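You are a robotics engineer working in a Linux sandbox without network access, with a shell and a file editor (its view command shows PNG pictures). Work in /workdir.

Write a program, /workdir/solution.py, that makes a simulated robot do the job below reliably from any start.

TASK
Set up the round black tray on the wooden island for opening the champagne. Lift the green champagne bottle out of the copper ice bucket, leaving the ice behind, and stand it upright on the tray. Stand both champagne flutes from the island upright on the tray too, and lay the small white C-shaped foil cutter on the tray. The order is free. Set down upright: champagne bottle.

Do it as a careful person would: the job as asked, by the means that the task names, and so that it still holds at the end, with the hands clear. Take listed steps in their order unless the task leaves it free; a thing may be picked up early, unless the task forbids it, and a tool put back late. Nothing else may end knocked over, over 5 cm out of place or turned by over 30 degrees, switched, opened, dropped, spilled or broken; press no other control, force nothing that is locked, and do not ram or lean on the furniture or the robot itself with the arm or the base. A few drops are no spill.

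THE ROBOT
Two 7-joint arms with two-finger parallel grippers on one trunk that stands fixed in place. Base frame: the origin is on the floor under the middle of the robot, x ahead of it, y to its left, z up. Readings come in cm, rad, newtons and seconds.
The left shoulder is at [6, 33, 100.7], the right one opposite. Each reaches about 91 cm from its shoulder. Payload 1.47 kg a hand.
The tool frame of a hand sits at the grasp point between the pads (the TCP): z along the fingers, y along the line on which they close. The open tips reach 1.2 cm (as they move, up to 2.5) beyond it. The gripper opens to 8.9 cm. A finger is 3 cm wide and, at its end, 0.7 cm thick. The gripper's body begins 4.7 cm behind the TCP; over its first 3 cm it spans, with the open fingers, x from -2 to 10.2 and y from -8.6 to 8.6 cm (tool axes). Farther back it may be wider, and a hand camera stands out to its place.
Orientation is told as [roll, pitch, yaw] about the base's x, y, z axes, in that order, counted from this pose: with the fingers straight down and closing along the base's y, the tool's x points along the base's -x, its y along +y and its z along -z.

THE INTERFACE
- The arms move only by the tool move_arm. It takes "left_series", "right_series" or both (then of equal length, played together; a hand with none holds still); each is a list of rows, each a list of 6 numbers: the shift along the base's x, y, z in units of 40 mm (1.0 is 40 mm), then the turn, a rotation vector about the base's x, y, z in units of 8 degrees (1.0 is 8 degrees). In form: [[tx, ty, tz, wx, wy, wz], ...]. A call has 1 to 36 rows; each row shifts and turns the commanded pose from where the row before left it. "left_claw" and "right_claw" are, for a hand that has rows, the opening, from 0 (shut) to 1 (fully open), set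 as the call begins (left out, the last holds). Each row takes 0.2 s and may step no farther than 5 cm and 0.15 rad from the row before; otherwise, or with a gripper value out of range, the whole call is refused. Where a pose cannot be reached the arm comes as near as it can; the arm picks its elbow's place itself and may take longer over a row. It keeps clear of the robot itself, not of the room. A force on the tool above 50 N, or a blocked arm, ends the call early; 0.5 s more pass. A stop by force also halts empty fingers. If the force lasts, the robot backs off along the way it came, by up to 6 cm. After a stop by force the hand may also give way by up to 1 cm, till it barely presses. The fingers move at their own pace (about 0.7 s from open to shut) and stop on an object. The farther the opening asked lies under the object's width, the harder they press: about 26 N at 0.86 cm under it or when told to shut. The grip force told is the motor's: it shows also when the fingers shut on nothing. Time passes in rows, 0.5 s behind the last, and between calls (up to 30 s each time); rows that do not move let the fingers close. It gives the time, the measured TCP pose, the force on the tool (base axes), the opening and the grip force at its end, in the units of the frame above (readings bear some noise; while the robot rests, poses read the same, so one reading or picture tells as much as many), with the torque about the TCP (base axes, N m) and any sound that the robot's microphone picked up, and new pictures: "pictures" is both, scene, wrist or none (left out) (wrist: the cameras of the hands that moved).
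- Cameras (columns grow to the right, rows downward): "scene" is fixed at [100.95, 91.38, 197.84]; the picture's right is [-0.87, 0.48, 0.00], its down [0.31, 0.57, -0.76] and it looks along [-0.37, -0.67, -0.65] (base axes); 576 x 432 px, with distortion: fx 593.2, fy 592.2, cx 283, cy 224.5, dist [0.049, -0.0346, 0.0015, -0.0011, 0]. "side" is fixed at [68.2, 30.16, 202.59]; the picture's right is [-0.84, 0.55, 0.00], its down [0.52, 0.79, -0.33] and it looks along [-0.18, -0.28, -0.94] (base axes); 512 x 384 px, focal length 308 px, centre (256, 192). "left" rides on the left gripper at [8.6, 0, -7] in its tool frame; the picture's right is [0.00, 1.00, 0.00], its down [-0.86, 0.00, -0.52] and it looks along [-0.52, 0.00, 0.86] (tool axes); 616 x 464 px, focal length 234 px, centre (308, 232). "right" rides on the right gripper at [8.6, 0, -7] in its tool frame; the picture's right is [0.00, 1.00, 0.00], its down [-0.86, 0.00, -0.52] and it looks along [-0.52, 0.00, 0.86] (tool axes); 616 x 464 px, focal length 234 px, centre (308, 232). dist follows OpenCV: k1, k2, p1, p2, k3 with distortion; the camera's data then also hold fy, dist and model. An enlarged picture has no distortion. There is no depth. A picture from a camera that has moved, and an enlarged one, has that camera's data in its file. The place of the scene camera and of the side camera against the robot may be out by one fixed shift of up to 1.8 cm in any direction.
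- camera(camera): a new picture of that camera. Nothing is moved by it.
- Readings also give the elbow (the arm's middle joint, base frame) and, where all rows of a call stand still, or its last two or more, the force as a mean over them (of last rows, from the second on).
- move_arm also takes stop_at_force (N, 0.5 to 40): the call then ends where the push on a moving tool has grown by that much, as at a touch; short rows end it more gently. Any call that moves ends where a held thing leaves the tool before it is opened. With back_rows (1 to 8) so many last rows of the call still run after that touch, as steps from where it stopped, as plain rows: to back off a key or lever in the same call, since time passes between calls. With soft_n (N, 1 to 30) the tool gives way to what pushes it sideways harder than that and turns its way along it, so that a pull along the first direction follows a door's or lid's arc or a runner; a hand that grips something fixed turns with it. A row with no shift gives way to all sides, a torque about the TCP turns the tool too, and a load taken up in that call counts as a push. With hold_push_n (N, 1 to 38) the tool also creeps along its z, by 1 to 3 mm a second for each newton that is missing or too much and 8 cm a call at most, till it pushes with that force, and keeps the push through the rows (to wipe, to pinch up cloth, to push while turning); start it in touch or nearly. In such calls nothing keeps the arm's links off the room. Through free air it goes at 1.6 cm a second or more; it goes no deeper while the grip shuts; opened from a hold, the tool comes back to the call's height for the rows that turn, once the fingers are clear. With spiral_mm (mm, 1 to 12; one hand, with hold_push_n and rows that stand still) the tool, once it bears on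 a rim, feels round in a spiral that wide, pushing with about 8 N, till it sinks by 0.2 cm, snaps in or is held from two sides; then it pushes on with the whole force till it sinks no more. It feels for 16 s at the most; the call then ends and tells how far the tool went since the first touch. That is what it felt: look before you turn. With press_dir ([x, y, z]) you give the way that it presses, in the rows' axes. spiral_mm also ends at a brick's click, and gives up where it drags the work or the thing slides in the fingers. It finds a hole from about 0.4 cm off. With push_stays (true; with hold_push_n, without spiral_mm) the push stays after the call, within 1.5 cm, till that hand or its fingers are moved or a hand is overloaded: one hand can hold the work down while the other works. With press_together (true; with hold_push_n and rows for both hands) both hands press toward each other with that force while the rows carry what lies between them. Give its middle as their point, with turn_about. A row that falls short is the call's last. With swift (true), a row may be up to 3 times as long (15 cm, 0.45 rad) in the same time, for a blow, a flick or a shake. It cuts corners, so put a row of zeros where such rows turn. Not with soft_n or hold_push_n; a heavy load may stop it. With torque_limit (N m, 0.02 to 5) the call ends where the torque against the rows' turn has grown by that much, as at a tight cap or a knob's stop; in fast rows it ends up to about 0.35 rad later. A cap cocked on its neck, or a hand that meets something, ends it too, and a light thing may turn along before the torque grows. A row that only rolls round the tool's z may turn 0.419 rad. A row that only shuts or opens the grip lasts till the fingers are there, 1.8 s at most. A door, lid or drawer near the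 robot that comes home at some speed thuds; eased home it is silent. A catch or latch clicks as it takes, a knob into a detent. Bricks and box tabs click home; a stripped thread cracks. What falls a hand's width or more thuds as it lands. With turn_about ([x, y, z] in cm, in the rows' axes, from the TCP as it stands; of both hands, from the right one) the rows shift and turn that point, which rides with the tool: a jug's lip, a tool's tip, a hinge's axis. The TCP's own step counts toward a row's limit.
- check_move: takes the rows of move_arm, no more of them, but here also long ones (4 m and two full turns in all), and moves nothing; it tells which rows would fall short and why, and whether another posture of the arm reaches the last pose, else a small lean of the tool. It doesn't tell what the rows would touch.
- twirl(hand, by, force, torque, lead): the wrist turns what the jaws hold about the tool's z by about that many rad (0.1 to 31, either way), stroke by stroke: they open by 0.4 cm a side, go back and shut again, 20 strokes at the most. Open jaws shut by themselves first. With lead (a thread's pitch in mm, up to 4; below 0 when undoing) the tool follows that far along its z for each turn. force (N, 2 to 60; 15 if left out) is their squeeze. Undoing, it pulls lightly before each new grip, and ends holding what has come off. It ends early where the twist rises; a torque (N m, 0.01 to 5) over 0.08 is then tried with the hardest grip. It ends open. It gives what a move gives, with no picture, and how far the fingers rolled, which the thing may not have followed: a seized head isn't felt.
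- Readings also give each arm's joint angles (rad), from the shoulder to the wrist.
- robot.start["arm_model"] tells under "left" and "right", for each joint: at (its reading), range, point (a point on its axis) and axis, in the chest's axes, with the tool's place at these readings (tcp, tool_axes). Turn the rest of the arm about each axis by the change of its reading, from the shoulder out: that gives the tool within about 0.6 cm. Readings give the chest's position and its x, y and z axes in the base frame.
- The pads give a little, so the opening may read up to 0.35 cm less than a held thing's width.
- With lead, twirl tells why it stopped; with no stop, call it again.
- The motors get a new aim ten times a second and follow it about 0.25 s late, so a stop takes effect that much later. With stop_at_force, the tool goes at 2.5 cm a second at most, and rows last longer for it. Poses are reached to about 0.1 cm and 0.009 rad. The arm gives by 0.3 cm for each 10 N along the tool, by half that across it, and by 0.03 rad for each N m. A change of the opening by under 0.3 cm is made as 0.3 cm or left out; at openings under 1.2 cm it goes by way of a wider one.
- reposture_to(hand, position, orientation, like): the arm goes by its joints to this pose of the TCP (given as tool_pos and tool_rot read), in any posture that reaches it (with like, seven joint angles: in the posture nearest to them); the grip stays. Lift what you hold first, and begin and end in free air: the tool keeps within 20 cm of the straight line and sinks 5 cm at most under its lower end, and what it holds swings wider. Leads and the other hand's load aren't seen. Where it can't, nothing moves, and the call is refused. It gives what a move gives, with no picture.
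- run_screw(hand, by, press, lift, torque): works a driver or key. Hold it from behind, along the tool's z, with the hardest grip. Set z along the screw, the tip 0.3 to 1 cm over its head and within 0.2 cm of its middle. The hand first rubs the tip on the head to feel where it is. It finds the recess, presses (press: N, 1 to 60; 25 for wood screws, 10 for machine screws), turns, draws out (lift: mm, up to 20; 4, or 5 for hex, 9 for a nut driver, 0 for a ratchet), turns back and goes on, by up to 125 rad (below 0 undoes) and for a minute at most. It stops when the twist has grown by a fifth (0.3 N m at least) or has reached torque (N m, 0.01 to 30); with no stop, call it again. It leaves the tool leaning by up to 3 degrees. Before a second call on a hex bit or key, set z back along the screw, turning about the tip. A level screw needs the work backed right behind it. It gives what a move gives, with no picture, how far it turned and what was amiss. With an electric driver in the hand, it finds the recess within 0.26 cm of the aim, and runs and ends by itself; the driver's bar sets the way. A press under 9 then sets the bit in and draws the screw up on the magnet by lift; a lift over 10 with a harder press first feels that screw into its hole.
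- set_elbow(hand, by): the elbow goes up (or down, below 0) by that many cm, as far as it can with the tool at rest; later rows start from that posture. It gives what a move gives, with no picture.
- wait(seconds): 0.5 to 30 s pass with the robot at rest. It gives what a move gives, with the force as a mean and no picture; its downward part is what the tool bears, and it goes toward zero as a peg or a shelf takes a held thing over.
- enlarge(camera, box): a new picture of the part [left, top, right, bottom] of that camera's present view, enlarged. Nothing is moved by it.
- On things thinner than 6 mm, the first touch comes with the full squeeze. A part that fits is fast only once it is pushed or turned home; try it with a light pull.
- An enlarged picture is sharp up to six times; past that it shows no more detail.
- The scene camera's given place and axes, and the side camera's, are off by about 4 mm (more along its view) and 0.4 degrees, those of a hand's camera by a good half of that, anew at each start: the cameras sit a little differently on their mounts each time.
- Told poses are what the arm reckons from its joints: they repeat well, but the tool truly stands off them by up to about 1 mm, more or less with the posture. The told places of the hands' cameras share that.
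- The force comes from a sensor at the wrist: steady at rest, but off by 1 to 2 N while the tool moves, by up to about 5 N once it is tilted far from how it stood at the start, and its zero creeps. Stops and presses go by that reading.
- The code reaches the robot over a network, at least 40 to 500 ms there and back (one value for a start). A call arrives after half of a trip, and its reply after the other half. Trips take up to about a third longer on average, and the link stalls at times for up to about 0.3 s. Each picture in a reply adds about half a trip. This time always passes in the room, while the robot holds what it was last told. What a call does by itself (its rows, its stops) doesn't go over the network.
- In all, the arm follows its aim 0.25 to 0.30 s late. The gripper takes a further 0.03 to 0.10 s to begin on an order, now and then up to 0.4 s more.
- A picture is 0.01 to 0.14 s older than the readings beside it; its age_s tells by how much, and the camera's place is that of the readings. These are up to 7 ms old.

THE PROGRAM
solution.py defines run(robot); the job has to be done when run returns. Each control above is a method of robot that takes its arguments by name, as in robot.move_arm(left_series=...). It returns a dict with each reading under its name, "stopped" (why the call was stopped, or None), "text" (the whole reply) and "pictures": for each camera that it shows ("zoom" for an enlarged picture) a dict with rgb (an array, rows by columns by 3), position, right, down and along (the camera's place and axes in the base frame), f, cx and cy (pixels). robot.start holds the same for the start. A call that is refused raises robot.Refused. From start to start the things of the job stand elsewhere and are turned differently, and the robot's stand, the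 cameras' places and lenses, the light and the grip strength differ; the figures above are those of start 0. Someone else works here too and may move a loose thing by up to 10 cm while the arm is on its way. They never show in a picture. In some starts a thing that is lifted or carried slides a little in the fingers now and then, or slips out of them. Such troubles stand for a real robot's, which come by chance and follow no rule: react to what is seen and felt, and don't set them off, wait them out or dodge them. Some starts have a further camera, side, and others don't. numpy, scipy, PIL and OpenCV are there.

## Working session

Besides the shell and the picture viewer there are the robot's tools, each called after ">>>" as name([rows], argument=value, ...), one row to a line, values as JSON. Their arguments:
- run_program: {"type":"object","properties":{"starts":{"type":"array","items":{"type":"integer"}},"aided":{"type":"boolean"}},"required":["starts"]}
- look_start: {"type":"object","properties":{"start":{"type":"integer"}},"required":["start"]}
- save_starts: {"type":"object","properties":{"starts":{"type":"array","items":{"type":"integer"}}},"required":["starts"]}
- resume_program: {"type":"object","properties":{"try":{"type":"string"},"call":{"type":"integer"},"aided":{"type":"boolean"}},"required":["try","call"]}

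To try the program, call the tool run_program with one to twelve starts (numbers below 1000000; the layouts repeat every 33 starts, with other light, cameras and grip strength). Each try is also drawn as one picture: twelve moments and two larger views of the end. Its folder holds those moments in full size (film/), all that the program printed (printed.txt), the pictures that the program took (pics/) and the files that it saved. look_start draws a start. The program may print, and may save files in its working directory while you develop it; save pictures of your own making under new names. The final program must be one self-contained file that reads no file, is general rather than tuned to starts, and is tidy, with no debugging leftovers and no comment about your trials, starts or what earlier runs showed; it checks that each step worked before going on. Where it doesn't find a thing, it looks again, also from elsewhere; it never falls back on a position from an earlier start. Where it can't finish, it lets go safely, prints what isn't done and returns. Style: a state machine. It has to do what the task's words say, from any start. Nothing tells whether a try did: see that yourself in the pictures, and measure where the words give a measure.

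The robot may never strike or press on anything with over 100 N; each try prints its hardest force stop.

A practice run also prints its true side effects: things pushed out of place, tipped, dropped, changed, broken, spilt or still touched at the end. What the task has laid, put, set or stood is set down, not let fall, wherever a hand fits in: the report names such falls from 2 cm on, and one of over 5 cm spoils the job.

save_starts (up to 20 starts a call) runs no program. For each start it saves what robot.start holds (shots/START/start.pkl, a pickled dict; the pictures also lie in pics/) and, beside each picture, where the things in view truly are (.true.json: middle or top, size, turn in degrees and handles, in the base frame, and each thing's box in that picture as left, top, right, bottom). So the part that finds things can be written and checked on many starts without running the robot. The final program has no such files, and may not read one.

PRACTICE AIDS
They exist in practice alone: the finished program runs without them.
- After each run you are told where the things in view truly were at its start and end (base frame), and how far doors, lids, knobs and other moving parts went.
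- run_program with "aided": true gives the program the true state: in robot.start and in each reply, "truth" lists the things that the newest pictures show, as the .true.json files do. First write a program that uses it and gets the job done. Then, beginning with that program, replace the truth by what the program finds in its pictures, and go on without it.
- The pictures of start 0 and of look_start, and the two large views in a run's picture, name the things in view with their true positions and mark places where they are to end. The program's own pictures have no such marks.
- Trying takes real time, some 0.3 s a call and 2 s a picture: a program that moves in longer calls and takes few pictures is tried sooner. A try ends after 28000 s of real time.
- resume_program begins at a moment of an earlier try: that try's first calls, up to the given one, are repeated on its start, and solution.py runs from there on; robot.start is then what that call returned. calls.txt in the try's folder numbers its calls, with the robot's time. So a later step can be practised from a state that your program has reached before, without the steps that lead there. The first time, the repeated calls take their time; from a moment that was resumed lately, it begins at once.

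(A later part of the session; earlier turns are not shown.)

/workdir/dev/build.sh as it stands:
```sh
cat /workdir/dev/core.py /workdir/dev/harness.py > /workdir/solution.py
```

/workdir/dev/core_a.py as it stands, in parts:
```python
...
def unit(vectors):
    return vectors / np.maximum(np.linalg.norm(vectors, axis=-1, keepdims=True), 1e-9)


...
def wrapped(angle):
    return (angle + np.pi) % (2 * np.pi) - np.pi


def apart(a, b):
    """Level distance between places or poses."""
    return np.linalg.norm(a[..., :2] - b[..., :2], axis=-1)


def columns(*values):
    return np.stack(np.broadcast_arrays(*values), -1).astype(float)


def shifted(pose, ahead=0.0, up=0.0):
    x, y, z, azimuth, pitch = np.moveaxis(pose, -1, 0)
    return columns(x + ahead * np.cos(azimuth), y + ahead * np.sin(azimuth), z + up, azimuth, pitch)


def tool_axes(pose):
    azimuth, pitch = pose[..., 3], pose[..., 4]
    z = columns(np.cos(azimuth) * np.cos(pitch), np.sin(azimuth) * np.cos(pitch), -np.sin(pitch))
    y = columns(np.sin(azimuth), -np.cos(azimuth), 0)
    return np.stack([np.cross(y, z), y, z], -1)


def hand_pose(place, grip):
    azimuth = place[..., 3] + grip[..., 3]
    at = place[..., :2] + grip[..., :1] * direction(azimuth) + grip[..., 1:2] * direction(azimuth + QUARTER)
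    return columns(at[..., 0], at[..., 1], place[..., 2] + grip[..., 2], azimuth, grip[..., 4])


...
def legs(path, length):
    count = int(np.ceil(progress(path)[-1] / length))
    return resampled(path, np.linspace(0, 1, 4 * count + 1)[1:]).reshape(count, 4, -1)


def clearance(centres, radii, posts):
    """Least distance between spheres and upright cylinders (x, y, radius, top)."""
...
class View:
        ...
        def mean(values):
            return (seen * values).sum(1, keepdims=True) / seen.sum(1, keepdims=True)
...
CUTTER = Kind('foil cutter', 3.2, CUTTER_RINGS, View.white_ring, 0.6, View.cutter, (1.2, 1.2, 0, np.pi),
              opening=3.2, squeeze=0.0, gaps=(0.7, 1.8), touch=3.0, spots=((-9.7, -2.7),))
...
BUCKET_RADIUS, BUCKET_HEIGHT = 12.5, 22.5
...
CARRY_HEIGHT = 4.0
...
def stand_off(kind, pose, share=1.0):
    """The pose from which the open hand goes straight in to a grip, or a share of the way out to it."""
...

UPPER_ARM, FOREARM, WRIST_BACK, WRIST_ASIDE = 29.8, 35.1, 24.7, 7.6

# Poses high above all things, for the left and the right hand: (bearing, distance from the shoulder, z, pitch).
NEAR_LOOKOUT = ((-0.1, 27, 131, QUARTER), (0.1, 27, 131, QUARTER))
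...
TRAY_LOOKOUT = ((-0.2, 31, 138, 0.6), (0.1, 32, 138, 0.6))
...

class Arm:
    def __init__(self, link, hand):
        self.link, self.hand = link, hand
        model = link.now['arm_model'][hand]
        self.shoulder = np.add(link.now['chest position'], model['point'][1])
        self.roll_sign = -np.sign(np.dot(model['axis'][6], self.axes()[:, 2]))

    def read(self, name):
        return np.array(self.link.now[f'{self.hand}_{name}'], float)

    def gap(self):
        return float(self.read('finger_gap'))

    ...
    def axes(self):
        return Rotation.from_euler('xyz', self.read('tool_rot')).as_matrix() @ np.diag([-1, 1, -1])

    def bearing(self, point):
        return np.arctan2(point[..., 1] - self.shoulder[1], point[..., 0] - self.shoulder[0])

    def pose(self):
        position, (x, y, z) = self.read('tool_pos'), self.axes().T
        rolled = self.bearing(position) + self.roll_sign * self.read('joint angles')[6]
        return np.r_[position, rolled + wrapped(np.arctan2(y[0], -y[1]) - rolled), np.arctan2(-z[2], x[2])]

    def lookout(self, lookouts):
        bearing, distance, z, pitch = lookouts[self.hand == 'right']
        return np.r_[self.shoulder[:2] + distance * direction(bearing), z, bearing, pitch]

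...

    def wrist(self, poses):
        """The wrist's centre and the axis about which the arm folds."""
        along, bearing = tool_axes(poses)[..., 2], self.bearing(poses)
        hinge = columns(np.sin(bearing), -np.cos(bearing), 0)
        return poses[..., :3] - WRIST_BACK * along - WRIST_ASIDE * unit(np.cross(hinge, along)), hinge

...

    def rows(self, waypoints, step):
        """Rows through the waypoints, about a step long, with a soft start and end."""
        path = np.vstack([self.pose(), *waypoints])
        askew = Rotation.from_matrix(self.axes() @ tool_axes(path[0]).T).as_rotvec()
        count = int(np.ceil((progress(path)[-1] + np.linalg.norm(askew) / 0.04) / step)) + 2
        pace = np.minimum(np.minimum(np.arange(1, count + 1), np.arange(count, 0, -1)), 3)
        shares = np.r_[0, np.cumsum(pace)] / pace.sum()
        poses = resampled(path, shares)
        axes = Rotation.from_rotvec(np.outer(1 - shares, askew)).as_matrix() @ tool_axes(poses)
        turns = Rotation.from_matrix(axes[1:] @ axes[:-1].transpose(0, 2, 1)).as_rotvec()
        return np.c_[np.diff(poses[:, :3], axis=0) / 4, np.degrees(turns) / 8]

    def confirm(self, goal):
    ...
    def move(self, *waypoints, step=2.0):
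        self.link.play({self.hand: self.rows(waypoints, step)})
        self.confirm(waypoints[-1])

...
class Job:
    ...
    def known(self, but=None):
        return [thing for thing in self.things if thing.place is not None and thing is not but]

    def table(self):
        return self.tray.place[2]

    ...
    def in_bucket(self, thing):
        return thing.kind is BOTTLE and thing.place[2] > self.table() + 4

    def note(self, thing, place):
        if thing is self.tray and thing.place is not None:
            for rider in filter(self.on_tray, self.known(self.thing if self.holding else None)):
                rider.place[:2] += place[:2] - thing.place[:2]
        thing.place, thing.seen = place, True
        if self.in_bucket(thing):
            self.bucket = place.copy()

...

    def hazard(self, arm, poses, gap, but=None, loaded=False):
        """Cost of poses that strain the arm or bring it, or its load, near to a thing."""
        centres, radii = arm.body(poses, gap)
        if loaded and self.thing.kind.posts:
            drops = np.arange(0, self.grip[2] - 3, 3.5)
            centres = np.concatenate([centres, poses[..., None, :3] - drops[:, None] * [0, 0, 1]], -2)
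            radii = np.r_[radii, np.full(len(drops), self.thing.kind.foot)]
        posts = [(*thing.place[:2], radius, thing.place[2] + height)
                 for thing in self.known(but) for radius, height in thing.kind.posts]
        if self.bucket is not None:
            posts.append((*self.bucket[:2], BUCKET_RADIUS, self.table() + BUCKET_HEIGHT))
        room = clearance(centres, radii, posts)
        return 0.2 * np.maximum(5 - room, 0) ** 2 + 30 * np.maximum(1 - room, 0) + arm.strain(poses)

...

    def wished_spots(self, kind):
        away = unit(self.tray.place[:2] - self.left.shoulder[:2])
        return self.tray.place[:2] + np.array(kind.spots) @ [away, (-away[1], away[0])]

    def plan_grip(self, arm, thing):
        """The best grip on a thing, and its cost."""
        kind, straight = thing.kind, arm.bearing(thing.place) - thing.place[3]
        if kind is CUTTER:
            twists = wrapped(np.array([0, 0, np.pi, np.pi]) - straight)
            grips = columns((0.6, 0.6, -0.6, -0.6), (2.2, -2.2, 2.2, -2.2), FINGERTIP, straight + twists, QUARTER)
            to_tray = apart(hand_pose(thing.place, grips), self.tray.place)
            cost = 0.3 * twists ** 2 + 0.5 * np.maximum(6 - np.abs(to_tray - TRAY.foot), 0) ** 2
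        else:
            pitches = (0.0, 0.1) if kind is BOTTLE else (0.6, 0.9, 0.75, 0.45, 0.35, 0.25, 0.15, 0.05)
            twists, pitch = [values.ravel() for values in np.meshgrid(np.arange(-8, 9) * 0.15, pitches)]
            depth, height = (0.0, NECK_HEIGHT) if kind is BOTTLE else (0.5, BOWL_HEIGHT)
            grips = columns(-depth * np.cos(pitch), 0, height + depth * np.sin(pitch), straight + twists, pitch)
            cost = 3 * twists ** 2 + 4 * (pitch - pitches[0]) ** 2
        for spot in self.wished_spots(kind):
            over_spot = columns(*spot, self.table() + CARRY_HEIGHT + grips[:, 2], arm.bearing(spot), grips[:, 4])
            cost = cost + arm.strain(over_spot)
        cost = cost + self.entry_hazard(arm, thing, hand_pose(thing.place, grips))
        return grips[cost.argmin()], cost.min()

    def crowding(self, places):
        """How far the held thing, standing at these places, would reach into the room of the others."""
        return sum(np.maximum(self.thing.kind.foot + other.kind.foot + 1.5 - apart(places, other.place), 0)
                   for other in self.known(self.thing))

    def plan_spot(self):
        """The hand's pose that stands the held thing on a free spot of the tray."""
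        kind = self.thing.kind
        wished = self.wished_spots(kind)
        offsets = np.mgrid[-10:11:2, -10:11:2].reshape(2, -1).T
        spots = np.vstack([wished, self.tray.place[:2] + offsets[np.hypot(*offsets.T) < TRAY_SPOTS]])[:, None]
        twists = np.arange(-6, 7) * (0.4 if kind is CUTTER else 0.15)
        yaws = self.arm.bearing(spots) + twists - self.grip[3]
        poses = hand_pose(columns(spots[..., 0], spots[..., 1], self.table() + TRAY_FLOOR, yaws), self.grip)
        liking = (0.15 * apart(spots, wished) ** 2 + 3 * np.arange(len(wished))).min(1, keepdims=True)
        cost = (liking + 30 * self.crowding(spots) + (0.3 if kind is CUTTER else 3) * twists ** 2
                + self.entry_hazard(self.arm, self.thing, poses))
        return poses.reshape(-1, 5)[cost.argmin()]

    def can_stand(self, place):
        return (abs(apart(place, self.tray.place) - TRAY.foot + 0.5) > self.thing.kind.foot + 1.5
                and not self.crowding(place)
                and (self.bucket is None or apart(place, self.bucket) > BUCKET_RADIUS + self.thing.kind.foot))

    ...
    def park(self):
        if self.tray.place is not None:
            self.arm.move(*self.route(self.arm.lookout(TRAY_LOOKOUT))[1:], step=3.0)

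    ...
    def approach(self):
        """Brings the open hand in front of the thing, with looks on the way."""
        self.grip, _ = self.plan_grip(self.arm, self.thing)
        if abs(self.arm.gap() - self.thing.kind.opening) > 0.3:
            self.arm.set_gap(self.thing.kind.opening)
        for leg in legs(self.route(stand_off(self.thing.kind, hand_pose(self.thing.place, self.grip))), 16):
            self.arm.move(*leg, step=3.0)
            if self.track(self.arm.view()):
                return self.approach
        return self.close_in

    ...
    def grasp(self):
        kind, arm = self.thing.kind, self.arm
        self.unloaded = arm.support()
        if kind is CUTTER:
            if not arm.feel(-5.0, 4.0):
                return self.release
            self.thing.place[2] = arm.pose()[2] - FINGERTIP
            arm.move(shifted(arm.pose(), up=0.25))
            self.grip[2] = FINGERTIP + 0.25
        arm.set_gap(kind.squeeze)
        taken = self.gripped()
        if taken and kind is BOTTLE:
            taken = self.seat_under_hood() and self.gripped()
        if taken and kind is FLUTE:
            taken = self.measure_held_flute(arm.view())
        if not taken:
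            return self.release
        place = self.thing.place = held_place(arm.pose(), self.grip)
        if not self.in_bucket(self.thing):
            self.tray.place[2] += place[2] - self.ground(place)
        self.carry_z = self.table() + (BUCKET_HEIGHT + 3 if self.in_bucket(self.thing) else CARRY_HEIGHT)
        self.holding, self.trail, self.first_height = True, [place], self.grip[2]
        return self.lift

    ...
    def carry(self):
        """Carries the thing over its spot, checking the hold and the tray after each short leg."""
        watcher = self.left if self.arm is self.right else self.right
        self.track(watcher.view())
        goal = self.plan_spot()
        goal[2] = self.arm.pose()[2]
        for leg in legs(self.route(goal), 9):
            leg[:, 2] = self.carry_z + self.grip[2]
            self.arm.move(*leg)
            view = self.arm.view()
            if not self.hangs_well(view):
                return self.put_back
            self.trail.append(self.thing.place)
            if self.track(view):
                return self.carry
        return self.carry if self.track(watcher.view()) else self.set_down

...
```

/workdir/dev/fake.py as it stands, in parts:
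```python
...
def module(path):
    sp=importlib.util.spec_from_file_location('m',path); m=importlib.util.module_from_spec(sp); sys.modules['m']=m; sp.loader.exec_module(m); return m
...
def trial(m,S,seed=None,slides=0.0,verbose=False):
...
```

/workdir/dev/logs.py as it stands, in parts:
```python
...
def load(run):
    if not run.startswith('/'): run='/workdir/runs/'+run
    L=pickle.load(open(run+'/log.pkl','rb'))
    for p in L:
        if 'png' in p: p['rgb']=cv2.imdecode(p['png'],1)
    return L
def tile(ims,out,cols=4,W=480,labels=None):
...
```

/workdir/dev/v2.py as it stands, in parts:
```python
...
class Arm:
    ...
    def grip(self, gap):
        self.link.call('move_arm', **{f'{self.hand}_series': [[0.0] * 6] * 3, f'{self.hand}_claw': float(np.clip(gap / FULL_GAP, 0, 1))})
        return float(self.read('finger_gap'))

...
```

```bash
cd /workdir && cp dev/core_a.py dev/core.py && python3 - <<'E'
s=open('dev/core.py').read()
def swap(a,b,new):
    global s
    i=s.index(a); j=s.index(b,i); s=s[:i]+new+s[j:]
s=s.replace("UPPER_ARM, FOREARM, WRIST_BACK, WRIST_ASIDE = 29.8, 35.1, 24.7, 7.6\n\n","")
swap("class Arm:","    def read(self, name):",'''class Sweep:
    """How an arm will go through waypoints: it turns its joints as little as it can.
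    Many paths are tried at once; the arrays run over legs, steps and paths."""

    def __init__(self, arm, *waypoints):
        self.arm = arm
        path = np.stack(np.broadcast_arrays(arm.pose(), *waypoints)).reshape(len(waypoints) + 1, -1, 5)
        self.poses = np.linspace(path[:-1], path[1:], 11, axis=1)[:, 1:]
        joints, postures = np.tile(arm.read('joint angles'), (path.shape[1], 1)), []
        points, hinges, tool = arm.skeleton(joints)
        for poses in np.concatenate(self.poses):
            for _ in range(2):
                miss = np.c_[(poses[:, :3] - points[:, -1]) / 50, np.cross(tool, tool_axes(poses), axis=1).sum(2) / 2]
                rates = np.dstack([np.cross(hinges, points[:, -1:] - points[:, :-1]) / 50, hinges])
                turns = rates @ np.linalg.solve(rates.transpose(0, 2, 1) @ rates + 2e-4 * np.eye(6), miss[..., None])
                turns = turns[..., 0] / np.maximum(np.abs(turns).max(1) / 0.4, 1)
                joints = np.clip(joints + turns, *arm.limits)
                points, hinges, tool = arm.skeleton(joints)
            postures.append((joints, points, hinges))
        self.joints, self.points, self.hinges = [np.reshape(part, self.poses.shape[:3] + part[0].shape[1:])
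                                                 for part in zip(*postures)]

    def strain(self):
        """Cost of an arm that falls short, is stretched out, folded or wound up, or swings out unseen behind."""
        shoulder, elbow, wrist, tcp = [self.points[..., i, :] for i in (0, 3, 5, 7)]
        span = np.linalg.norm(wrist - shoulder, axis=-1)
        play = np.minimum(self.joints - self.arm.limits[0], self.arm.limits[1] - self.joints)
        swing = np.abs(elbow[..., 1]) - np.abs(shoulder[..., 1]) - np.maximum(elbow[..., 0] - shoulder[..., 0], 0)
        return (10 * excess(np.linalg.norm(tcp - self.poses[..., :3], axis=-1), 0.5)
                + 0.15 * excess(span, 59) ** 2 + 0.03 * excess(27, span) ** 2 + 50 * (excess(0.3, play) ** 2).sum(-1)
                + 4 * (excess(np.abs(self.joints[..., [2, 4]]), 0.7) ** 2).sum(-1) + 0.3 * excess(swing, 2) ** 2)

    def body(self, gap):
        """Spheres that enclose the hand and the forearm."""
        pairs = [(gap / 2 + 0.3, 0.5, 1.7), (gap / 2 + 1.3, -3.0, 2.0), (gap / 2 + 2.7, -6.2, 1.8),
                 (2.5, -7.7, 3.2), (1.5, -12.0, 4.3)]
        hand = np.array([(0, side * y, z, radius) for y, z, radius in pairs for side in (-1, 1)]
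                        + [(-4.5, 0, -10.8, 3.0), (8.4, 0, -7.5, 2.8)]
                        + [(0, 0, -17.0, 4.5), (0, 0, -21.5, 4.5), (0, 0, -26.0, 4.8)])
        centres = self.poses[..., None, :3] + np.einsum('...ij,kj->...ki', tool_axes(self.poses), hand[:, :3])
        elbow, wrist = self.points[..., 3, :], self.points[..., 5, :]
        forearm = [wrist + k * (elbow - wrist) + aside * self.hinges[..., 3 if k > 0.5 else 5, :]
                   for k in (0, 0.2, 0.45, 0.7, 1) for aside in (-4, 4)]
        return np.concatenate([centres, np.stack(forearm, -2)], -2), np.r_[hand[:, 3], np.full(len(forearm), 5.0)]


class Arm:
    def __init__(self, link, hand):
        self.link, self.hand = link, hand
        model = link.now['arm_model'][hand]
        points = np.vstack([model['point'], model['tcp']]) + link.now['chest position']
        self.shoulder, self.bones = points[0], np.diff(points, axis=0)
        self.hinges, self.tool = unit(np.array(model['axis'])), np.transpose(model['tool_axes'])
        self.zero, self.limits = np.array(model['at']), np.transpose(model['range'])
        self.heading = self.bearing(points[-1]) - self.zero[6] * self.hinges[6] @ self.tool[:, 2]

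''')
swap("    def pose(self):","    def lookout(",'''    def pose(self):
        x, y, z = self.axes().T
        azimuth = self.heading + wrapped(np.arctan2(y[0], -y[1]) - self.heading)
        return np.r_[self.read('tool_pos'), azimuth, np.arctan2(-z[2], x[2])]

''')
swap("    def wrist(self, poses):","    def rows(self",'''    def skeleton(self, joints):
        """For many postures: the joints' places with the TCP last, the joints' axes and the tool's axes."""
        turn, points, hinges = np.eye(3), [np.tile(self.shoulder, (len(joints), 1))], []
        for hinge, bone, angles in zip(self.hinges, self.bones, (joints - self.zero).T):
            turn = turn @ Rotation.from_rotvec(np.outer(angles, hinge)).as_matrix()
            hinges.append(turn @ hinge)
            points.append(points[-1] + turn @ bone)
        return np.stack(points, 1), np.stack(hinges, 1), turn @ self.tool

''')
s=s.replace("        turns = Rotation.from_matrix(axes[1:] @ axes[:-1].transpose(0, 2, 1)).as_rotvec()\n","        turns = Rotation.from_matrix(axes[1:] @ axes[:-1].transpose(0, 2, 1)).as_rotvec()\n        self.heading = poses[:, 3].mean()\n")
s=s.replace("def apart(a, b):",'''def excess(a, b):
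    return np.maximum(a - b, 0)


def apart(a, b):''')
swap("    def hazard(self","    def wished_spots(",'''    def nearness(self, sweep, gap, but=None, loaded=False):
        """Cost of coming near to a thing with the arm or its load."""
        centres, radii = sweep.body(gap)
        if loaded and self.thing.kind.posts:
            drops = np.arange(0, self.grip[2] - 3, 3.5)
            centres = np.concatenate([centres, sweep.poses[..., None, :3] - drops[:, None] * [0, 0, 1]], -2)
            radii = np.r_[radii, np.full(len(drops), self.thing.kind.foot)]
        posts = [(*thing.place[:2], radius, thing.place[2] + height)
                 for thing in self.known(but) for radius, height in thing.kind.posts]
        if self.bucket is not None:
            posts.append((*self.bucket[:2], BUCKET_RADIUS, self.table() + BUCKET_HEIGHT))
        room = clearance(centres, radii, posts)
        return 0.4 * excess(5, room) ** 2 + 60 * excess(1, room)

    def route(self, goal, beyond):
        """A path of the working hand to the goal, bent through two points to keep clear of the things
        and to arrive in a posture that is good for going on to the pose beyond."""
        start, random = self.arm.pose(), np.random.default_rng(0)
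        best = np.linspace(start, goal, 4)
        spread = (10, 10, 0, 0.3, 0) if self.holding else (10, 10, 8, 0.3, 0.2)
        for scale in (1.0, 1.0, 0.6, 0.4, 0.25):
            paths = np.tile(best[:, None], (1, 100, 1))
            paths[1:3, 1:] += scale * random.normal(size=(2, 99, 5)) * spread
            paths[..., 2] = np.maximum(paths[..., 2], min(start[2], goal[2]))
            paths[..., 4] = np.clip(paths[..., 4], min(start[4], goal[4]), max(start[4], goal[4], 1.0))
            sweep = Sweep(self.arm, *paths[1:], beyond)
            near = self.nearness(sweep, self.arm.gap(), self.thing if self.holding else None, self.holding)[:3]
            length = np.linalg.norm(np.diff(paths, axis=0) * (1, 1, 1, 15, 15), axis=2).sum(0)
            cost = near.max((0, 1)) + 2 * near.mean((0, 1)) + sweep.strain().max(1).mean(0) + 0.03 * length
            best = paths[:, cost.argmin()]
        return best

''')
swap("        for spot in self.wished_spots(kind):\n","        return grips[cost.argmin()]",'''        poses, spot = hand_pose(thing.place, grips), self.wished_spots(kind)[0]
        lifted = shifted(poses, up=self.carry_level(thing) - thing.place[2])
        sweep = Sweep(arm, stand_off(kind, poses), poses, lifted,
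                      columns(*spot, lifted[:, 2], arm.bearing(spot), lifted[:, 4]))
        cost = cost + sweep.strain().max(1).mean(0) + self.nearness(sweep, kind.opening, thing)[1].max(0)
''')
swap("        cost = (liking + 30","    def can_stand(",'''        cost = (liking + 30 * self.crowding(spots) + (0.3 if kind is CUTTER else 3) * twists ** 2).ravel()
        likely = np.argsort(cost)[:400]
        poses = poses.reshape(-1, 5)[likely]
        sweep = Sweep(self.arm, shifted(poses, up=self.carry_z - self.table()), poses, stand_off(kind, poses))
        near = self.nearness(sweep, kind.opening, self.thing)[2].max(0)
        return poses[np.argmin(cost[likely] + sweep.strain().max(1).mean(0) + near)]

''')
s=s.replace("    def note(self, thing, place):",'''    def carry_level(self, thing):
        return self.table() + (BUCKET_HEIGHT + 3 if self.in_bucket(thing) else CARRY_HEIGHT)

    def note(self, thing, place):''')
s=s.replace("self.carry_z = self.table() + (BUCKET_HEIGHT + 3 if self.in_bucket(self.thing) else CARRY_HEIGHT)","self.carry_z = self.carry_level(self.thing)")
s=s.replace("            self.arm.move(*self.route(self.arm.lookout(TRAY_LOOKOUT))[1:], step=3.0)","            goal = self.arm.lookout(TRAY_LOOKOUT)\n            self.arm.move(*self.route(goal, goal)[1:], step=3.0)")
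s=s.replace("        for leg in legs(self.route(stand_off(self.thing.kind, hand_pose(self.thing.place, self.grip))), 16):","        pose = hand_pose(self.thing.place, self.grip)\n        for leg in legs(self.route(stand_off(self.thing.kind, pose), pose), 16):")
s=s.replace('''        goal = self.plan_spot()
        goal[2] = self.arm.pose()[2]
        for leg in legs(self.route(goal), 9):''','''        pose = self.plan_spot()
        for leg in legs(self.route(np.r_[pose[:2], self.arm.pose()[2], pose[3:]], pose), 9):''')
open('dev/core.py','w').write(s)
E
export OMP_NUM_THREADS=1 OPENBLAS_NUM_THREADS=1; time python3 dev/fake.py dev/core.py '[0]' 0
```

```text
 0 miss  0.0 approl J3  0.9 approl J5  0.7 choosr lim 0.9 room  2.9 set_dl load 4.2 shelf  5.2 surver span 60.7 rows 564 rep 0 [] 
 1 miss  0.0 carryr J3  1.0 approl J5  0.6 set_dl lim 0.7 room  3.2 approl load 4.2 shelf 10.8 surver span 60.3 rows 592 rep 0 [] 
 2 miss  0.0 approl J3  0.6 releal J5  0.6 approl lim 0.9 room  3.2 approl load 4.2 shelf 10.9 surver span 60.3 rows 548 rep 0 [] 
 3 miss  0.0 carryl J3  0.8 closer J5  1.1 appror lim 0.9 room  2.6 approl load 4.2 shelf 10.5 surver span 61.5 rows 570 rep 0 [] 
 4 miss  0.0 approl J3  0.6 approl J5  0.4 survel lim 0.9 room  3.2 set_dl load 4.2 shelf 11.0 surver span 60.4 rows 530 rep 0 [] 
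 5 miss  0.0 carryl J3  1.0 approl J5  0.7 set_dl lim 0.9 room  3.2 approl load 4.2 shelf 16.5 surver span 61.7 rows 590 rep 0 [] 
 6 miss  0.0 carryr J3  0.8 carryl J5  0.8 approl lim 0.9 room  2.7 approl load 4.2 shelf 11.5 surver span 60.3 rows 564 rep 0 [] 
 7 miss  0.0 approl J3  0.8 approl J5  0.7 choosr lim 0.9 room  3.2 approl load 4.2 shelf 13.1 surver span 58.4 rows 550 rep 0 [] 
 8 miss  0.0 surver J3  0.7 relear J5  0.7 choosr lim 0.9 room  3.2 relear load 3.5 shelf 10.5 surver span 62.8 rows 564 rep 0 [] 
 9 miss  0.0 approl J3  1.0 approl J5  1.1 closel lim 0.9 room  2.8 approl load 4.2 shelf 16.6 surver span 61.4 rows 575 rep 0 [] 
10 miss  0.0 lift r J3  0.7 approl J5  0.7 appror lim 0.9 room  2.9 approl load 4.2 shelf 12.9 surver span 61.2 rows 551 rep 0 [] 
11 miss  0.0 approl J3  0.9 appror J5  1.6 closer lim 0.7 room  2.8 approl load 3.7 shelf 28.1 surver span 59.3 rows 618 rep 0 [] 
12 miss  0.0 carryr J3  0.9 approl J5  0.5 set_dl lim 0.9 room  3.2 approl load 4.2 shelf 15.5 surver span 64.6 rows 549 rep 0 [] 
13 miss  0.0 approl J3  0.9 choosr J5  1.1 carryl lim 0.7 room -1.4 relear load 2.0 shelf  5.5 surver span 61.5 rows 595 rep 0 [] 
14 miss  0.0 approl J3  0.8 carryl J5  0.8 choosr lim 0.9 room  3.2 approl load 3.9 shelf 21.6 surver span 63.0 rows 554 rep 0 [] 
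15 miss 56.1 surver J3  1.8 surver J5  2.8 surver lim 0.0 room  3.2 approl load 4.2 shelf 21.6 appror span 64.9 rows 835 rep 0 ['survey', 'survey', 'survey'] 
16 miss  0.0 approl J3  0.8 approl J5  0.9 closel lim 0.6 room  3.2 approl load 3.5 shelf 11.2 surver span 61.5 rows 618 rep 0 [] 
17 miss  0.0 surver J3  0.8 relear J5  0.9 choosr lim 0.9 room  0.8 relear load 4.2 shelf  7.2 closer span 59.1 rows 587 rep 0 [] 
18 miss  0.0 approl J3  0.7 choosr J5  0.8 survel lim 0.9 room  3.2 approl load 4.2 shelf 13.2 surver span 61.0 rows 553 rep 0 [] 
19 miss  0.0 approl J3  0.8 approl J5  0.6 set_dl lim 0.9 room  3.2 approl load 4.2 shelf 15.5 surver span 61.7 rows 550 rep 0 [] 
20 miss  0.0 approl J3  0.9 carryl J5  0.8 choosr lim 0.9 room  3.6 approl load 3.5 shelf 15.3 surver span 64.5 rows 556 rep 0 [] 
21 miss  0.0 approl J3  1.0 closer J5  0.9 choosr lim 0.9 room  2.8 relear load 4.2 shelf  8.5 surver span 63.1 rows 577 rep 0 [] 
22 miss  0.0 survel J3  1.1 approl J5  0.7 choosr lim 0.8 room  1.5 relear load 4.2 shelf  3.9 surver span 59.8 rows 592 rep 0 [] 
23 miss 54.2 surver J3  2.3 surver J5  3.1 surver lim 0.0 room  3.0 approl load 4.2 shelf 19.6 surver span 64.9 rows 791 rep 0 ['survey', 'survey', 'survey'] 
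24 miss  0.0 carryr J3  0.8 approl J5  0.7 closel lim 0.9 room  2.8 approl load 4.2 shelf 11.6 surver span 60.3 rows 568 rep 0 [] 
25 miss  0.0 carryr J3  0.8 releal J5  0.7 set_dl lim 0.9 room  2.8 approl load 4.2 shelf 11.3 surver span 60.3 rows 551 rep 0 [] 
26 miss 54.6 surver J3  1.8 surver J5  2.8 surver lim 0.0 room  2.8 approl load 4.2 shelf  7.7 surver span 64.9 rows 788 rep 0 ['survey', 'survey', 'survey'] 
27 miss  0.0 approl J3  0.7 releal J5  0.9 choosr lim 0.9 room  1.1 relear load 4.2 shelf  7.8 surver span 59.9 rows 592 rep 0 [] 
28 miss  0.0 appror J3  1.0 approl J5  0.7 approl lim 0.9 room  2.5 approl load 4.2 shelf 15.0 surver span 59.2 rows 578 rep 0 [] 
29 miss  0.0 approl J3  0.6 choosr J5  0.7 approl lim 0.4 room  2.7 approl load 4.2 shelf 12.7 surver span 58.4 rows 557 rep 0 [] 
30 miss  0.0 surver J3  0.9 approl J5  0.6 set_dl lim 0.7 room -1.6 relear load 4.2 shelf  8.3 surver span 61.7 rows 555 rep 0 [] 
31 miss  0.0 set_dr J3  0.7 carryl J5  0.6 survel lim 0.9 room  3.6 approl load 3.5 shelf 15.5 surver span 64.4 rows 536 rep 0 [] 
32 miss  0.0 surver J3  0.7 relear J5  0.7 choosr lim 0.9 room  1.1 relear load 4.2 shelf  7.8 surver span 59.0 rows 593 rep 0 [] 
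        miss J3 J5 lim room load shelf span troubles rep
median [ 0.02  0.83  0.73  0.9   2.85  4.2  11.53 61.21  0.    0.  ]
min [ 0.02  0.56  0.38  0.   -1.56  2.04  3.9  58.41  0.    0.  ]
max [56.14  2.31  3.05  0.94  3.56  4.2  28.08 64.88  9.    0.  ]
with troubles 3 of 33 repostures 0.0/workdir/dev/fake.py:41: UserWarning: Gimbal lock detected. Setting third angle to zero since it is not possible to uniquely determine all angles.
  return s.read()

real	1m57.541s
user	3m34.708s
sys	0m3.718s
```

```bash
cd /workdir && cat > dev/fk1.py <<'E'
import sys,warnings; warnings.simplefilter('ignore'); sys.path.insert(0,'dev'); import fake
m=fake.module('dev/core.py'); S,sd,sl,v=int(sys.argv[1]),int(sys.argv[2]),float(sys.argv[3]),int(sys.argv[4]); print(fake.trial(m,S,sd,sl,verbose=v)[0])
E
python3 dev/fk1.py 26 0 0 5 | grep " r " | sed -n '10,60p' | cut -c1-140; python3 dev/fk1.py 13 0 0 4 | grep " r " | sed -n '28,52p' | cut -c1-140
```

```text
survey r [ 37.85 -29.8  138.  ] [ 0.33 -0.9  -0.07  1.99 -0.21  1.09  0.16] miss 0.0 room 12.7 span 45.7
approach r [ 39.19 -28.16 136.4 ] [ 0.1  -0.88  0.14  2.05 -0.32  1.04  0.47] miss 0.0 room 12.5 span 44.3
approach r [ 40.86 -28.4  132.21] [-0.06 -0.99  0.27  2.31 -0.48  0.78  0.75] miss 0.0 room 10.2 span 37.6
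approach r [ 44.83 -35.67 126.4 ] [-0.49 -1.06  0.29  2.67 -0.77  0.08  1.03] miss 0.0 room 4.9 span 27.8
close_in r [ 47.37 -36.84 125.  ] [-0.65 -0.98  0.37  2.66 -0.79 -0.06  1.08] miss 0.0 room 8.8 span 28.2
close_in r [ 50.65 -38.33 123.2 ] [-0.91 -0.91  0.52  2.63 -0.76 -0.24  1.14] miss 0.0 room 6.3 span 29.0
grasp r [ 52.1 -39.  123.4] [-0.98 -0.87  0.57  2.59 -0.74 -0.28  1.14] miss 0.0 room 6.5 span 30.2
lift r [ 52.1  -39.01 125.1 ] [-0.91 -0.84  0.51  2.54 -0.77 -0.22  1.12] miss 0.0 room 8.2 span 31.4
lift r [ 52.1 -39.  128.5] [-0.77 -0.78  0.41  2.46 -0.79 -0.09  1.07] miss 0.0 room 11.6 span 33.7
lift r [ 52.1  -39.01 135.74] [-0.53 -0.69  0.26  2.26 -0.73  0.14  0.91] miss 0.0 room 18.8 span 38.9
carry r [ 52.29 -38.5  140.1 ] [-0.43 -0.64  0.22  2.13 -0.68  0.25  0.81] miss 0.0 room 22.3 span 42.3
carry r [ 54.81 -32.01 140.1 ] [-0.4  -0.59  0.31  2.07 -0.67  0.24  0.84] miss 0.0 room 22.3 span 43.7
carry r [ 56.75 -27.02 140.1 ] [-0.4  -0.52  0.39  2.01 -0.67  0.23  0.87] miss 0.0 room 22.3 span 45.0
carry r [ 58.59 -22.3  140.1 ] [-0.41 -0.45  0.48  1.94 -0.69  0.21  0.9 ] miss 0.0 room 22.5 span 46.6
carry r [ 59.05 -16.59 140.1 ] [-0.31 -0.38  0.47  1.91 -0.65  0.16  0.83] miss 0.0 room 22.7 span 47.4
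carry r [ 61.3  -10.01 140.11] [-0.44 -0.25  0.71  1.75 -0.79  0.2   0.96] miss 0.0 room 23.7 span 50.8
set_down r [ 61.47  -9.5  134.35] [-0.64 -0.33  0.84  1.88 -0.98  0.05  1.23] miss 0.0 room 19.2 span 48.1
set_down r [ 61.47  -9.5  124.76] [-1.15 -0.72  1.09  2.08 -0.96 -0.36  1.56] miss 0.0 room 12.4 span 43.5
set_down r [ 61.47  -9.5  118.72] [-1.28 -0.96  1.17  2.22 -0.76 -0.55  1.57] miss 0.0 room 8.6 span 40.1
set_down r [ 61.47  -9.51 114.83] [-1.33 -1.09  1.23  2.29 -0.64 -0.64  1.57] miss 0.0 room 7.2 span 38.3
release r [ 61.47  -9.5  113.47] [-1.35 -1.13  1.25  2.31 -0.6  -0.66  1.57] miss 0.0 room 6.9 span 37.8
release r [ 58.29  -9.82 114.8 ] [-1.22 -1.11  1.16  2.39 -0.66 -0.64  1.57] miss 0.0 room 8.4 span 35.6
choose r [ 52.57 -10.38 117.2 ] [-0.98 -1.08  0.96  2.51 -0.81 -0.62  1.56] miss 0.0 room 5.5 span 32.2
choose r [ 47.97 -11.96 118.54] [-0.97 -0.95  0.78  2.59 -0.96 -0.98  1.42] miss 0.0 room 9.0 span 30.0
choose r [ 45.68 -19.4  126.8 ] [-0.99 -0.85  0.47  2.13 -1.78 -0.98  2.09] miss 0.0 room 14.4 span 42.3
choose r [ 39.15 -28.07 136.13] [-1.25 -0.6   0.39  1.47 -2.15 -1.45  2.47] miss 0.0 room 23.7 span 55.8
survey r [ 37.76 -30.34 136.8 ] [-1.35 -0.32  0.68  1.01 -2.48 -1.66  2.74] miss 3.0 room 24.4 span 61.9
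survey r [ 46.93 -36.5  138.42] [-2.56 -0.38  1.49  0.5  -2.28 -1.66  2.69] miss 43.2 room 20.7 span 64.8
survey r [ 48.87 -39.51 139.25] [-2.67 -0.49  1.13  0.48 -1.94 -1.66  2.57] miss 10.7 room 18.7 span 64.8
survey r [ 47.93 -39.41 139.81] [-2.65 -0.47  1.16  0.46 -2.   -1.66  2.6 ] miss 35.2 room 19.2 span 64.8
survey r [ 47.69 -39.67 139.98] [-2.66 -0.47  1.16  0.45 -2.02 -1.66  2.55] miss 54.1 room 19.3 span 64.9
survey r [ 47.77 -40.23 141.  ] [-2.65 -0.5   0.97  0.48 -1.86 -1.66  2.56] miss 17.8 room 19.3 span 64.8
survey r [ 47.35 -39.87 140.8 ] [-2.65 -0.47  1.07  0.46 -1.95 -1.66  2.58] miss 41.4 room 19.6 span 64.9
survey r [ 47.52 -40.16 140.83] [-2.64 -0.49  1.    0.48 -1.91 -1.66  2.56] miss 20.5 room 19.4 span 64.8
survey r [ 46.99 -40.13 140.63] [-2.61 -0.48  1.04  0.5  -1.98 -1.66  2.55] miss 42.1 room 19.7 span 64.8
survey r [ 47.17 -40.61 141.05] [-2.64 -0.49  0.98  0.48 -1.92 -1.66  2.55] miss 21.2 room 19.5 span 64.8
survey r [ 46.78 -40.44 140.82] [-2.6  -0.48  1.02  0.5  -1.97 -1.66  2.54] miss 42.6 room 19.7 span 64.8
survey r [ 47.24 -40.39 140.85] [-2.63 -0.49  1.01  0.48 -1.94 -1.66  2.56] miss 22.6 room 19.5 span 64.8
survey r [ 47.03 -40.   140.44] [-2.63 -0.47  1.11  0.47 -2.02 -1.66  2.56] miss 45.4 room 19.6 span 64.8
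survey r [ 48.48 -40.28 141.24] [-2.7  -0.51  0.93  0.46 -1.77 -1.66  2.52] miss 4.7 room 19.1 span 64.8
survey r [ 47.24 -40.01 140.69] [-2.62 -0.48  1.04  0.48 -1.96 -1.66  2.58] miss 24.3 room 19.6 span 64.8
survey r [ 47.31 -39.81 140.5 ] [-2.64 -0.47  1.11  0.46 -1.99 -1.66  2.57] miss 46.2 room 19.6 span 64.8
survey r [ 48.17 -40.41 139.96] [-2.68 -0.49  1.08  0.46 -1.94 -1.66  2.52] miss 5.5 room 18.9 span 64.8
survey r [ 47.34 -40.18 140.12] [-2.63 -0.48  1.09  0.48 -2.01 -1.66  2.57] miss 27.3 room 19.4 span 64.8
survey r [ 47.01 -40.1  140.53] [-2.62 -0.47  1.09  0.47 -2.01 -1.66  2.53] miss 50.5 room 19.6 span 64.8
survey r [ 48.28 -40.52 141.25] [-2.69 -0.51  0.93  0.47 -1.78 -1.66  2.52] miss 8.5 room 19.2 span 64.8
survey r [ 47.11 -40.02 140.5 ] [-2.62 -0.48  1.07  0.48 -2.   -1.66  2.58] miss 28.7 room 19.6 span 64.8
survey r [ 47.54 -39.81 140.65] [-2.66 -0.47  1.1   0.45 -1.96 -1.66  2.56] miss 51.1 room 19.5 span 64.9
carry r [ 75.21  -9.92 140.1 ] [ 0.06  0.3   0.31  1.27 -0.27  0.11  0.18] miss 0.0 room 19.3 span 58.8
carry r [ 75.93  -3.58 140.1 ] [-0.02  0.49  0.61  1.07 -0.15  0.19 -0.12] miss 0.0 room 16.4 span 61.3
set_down r [ 75.99  -3.01 136.26] [-0.09  0.47  0.68  1.23 -0.12  0.07 -0.16] miss 0.0 room 14.4 span 59.5
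set_down r [ 75.99  -3.01 128.59] [-0.17  0.47  0.73  1.47 -0.12 -0.15 -0.19] miss 0.0 room 8.1 span 55.9
set_down r [ 75.99  -3.01 120.92] [-0.18  0.53  0.72  1.62 -0.14 -0.35 -0.21] miss 0.0 room 1.4 span 53.2
set_down r [ 76.    -3.01 118.17] [-0.17  0.56  0.71  1.66 -0.15 -0.41 -0.22] miss 0.0 room -0.1 span 52.5
set_down r [ 76.    -3.01 114.83] [-0.16  0.6   0.69  1.7  -0.16 -0.49 -0.24] miss 0.0 room -0.4 span 51.8
release r [ 76.    -3.01 113.73] [-0.16  0.62  0.68  1.71 -0.16 -0.51 -0.24] miss 0.0 room -0.4 span 51.6
release r [ 75.54  -3.29 113.46] [-0.17  0.61  0.69  1.74 -0.17 -0.52 -0.24] miss 0.0 room -0.5 span 51.0
release r [ 70.56  -6.38 116.4 ] [-0.39  0.4   0.81  1.97 -0.26 -0.55 -0.09] miss 0.0 room -1.4 span 46.1
choose r [ 66.61  -7.21 118.51] [-0.44  0.2   0.85  2.11 -0.17 -0.55 -0.01] miss 0.0 room 2.5 span 42.7
choose r [ 56.26  -7.2  123.8 ] [-0.43 -0.41  0.89  2.34  0.27 -0.32  0.07] miss 0.0 room 14.5 span 37.0
choose r [ 45.91  -7.18 129.08] [-0.46 -1.01  0.85  2.34  0.42  0.22  0.27] miss 0.0 room 21.7 span 37.0
choose r [ 35.56  -7.16 134.37] [-0.5  -1.31  0.72  2.13  0.32  0.8   0.44] miss 0.0 room 30.8 span 42.3
choose r [ 30.52 -10.78 136.72] [-0.47 -1.32  0.6   2.03  0.24  1.06  0.43] miss 0.0 room 34.2 span 44.7
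choose r [ 35.14 -21.03 133.75] [-0.28 -1.18  0.37  2.24  0.26  0.93  0.13] miss 0.0 room 26.1 span 39.6
choose r [ 37.7  -29.15 137.31] [-0.16 -0.93  0.1   2.03  0.23  1.07 -0.15] miss 0.0 room 27.0 span 44.7
survey r [ 35.97 -30.01 135.37] [-0.16 -0.71  0.09  1.71  0.16  1.54 -0.13] miss 0.0 room 25.9 span 51.6
survey r [ 33.48 -30.25 131.87] [-0.17 -0.41  0.14  1.37  0.08  2.06 -0.09] miss 0.0 room 24.3 span 57.4
survey r [ 32.83 -30.95 131.26] [-0.18 -0.37  0.14  1.33  0.07  2.14 -0.08] miss 0.0 room 24.3 span 58.0
survey r [ 32.62 -37.91 134.11] [-0.26 -0.61  0.02  1.55  0.04  1.81 -0.05] miss 0.0 room 26.4 span 54.5
survey r [ 32.38 -45.5  137.22] [-0.37 -0.83 -0.02  1.82 -0.05  1.37  0.03] miss 0.0 room 29.0 span 49.3
survey r [ 35.07 -38.6  138.  ] [-0.24 -0.92  0.02  1.95  0.04  1.19 -0.02] miss 0.0 room 28.5 span 46.5
survey r [ 37.83 -29.81 138.  ] [-0.07 -0.9   0.05  1.99  0.16  1.09 -0.12] miss 0.0 room 27.6 span 45.6
survey r [ 37.83 -29.81 138.  ] [-0.07 -0.9   0.05  1.99  0.16  1.09 -0.12] miss 0.0 room 27.6 span 45.6
```

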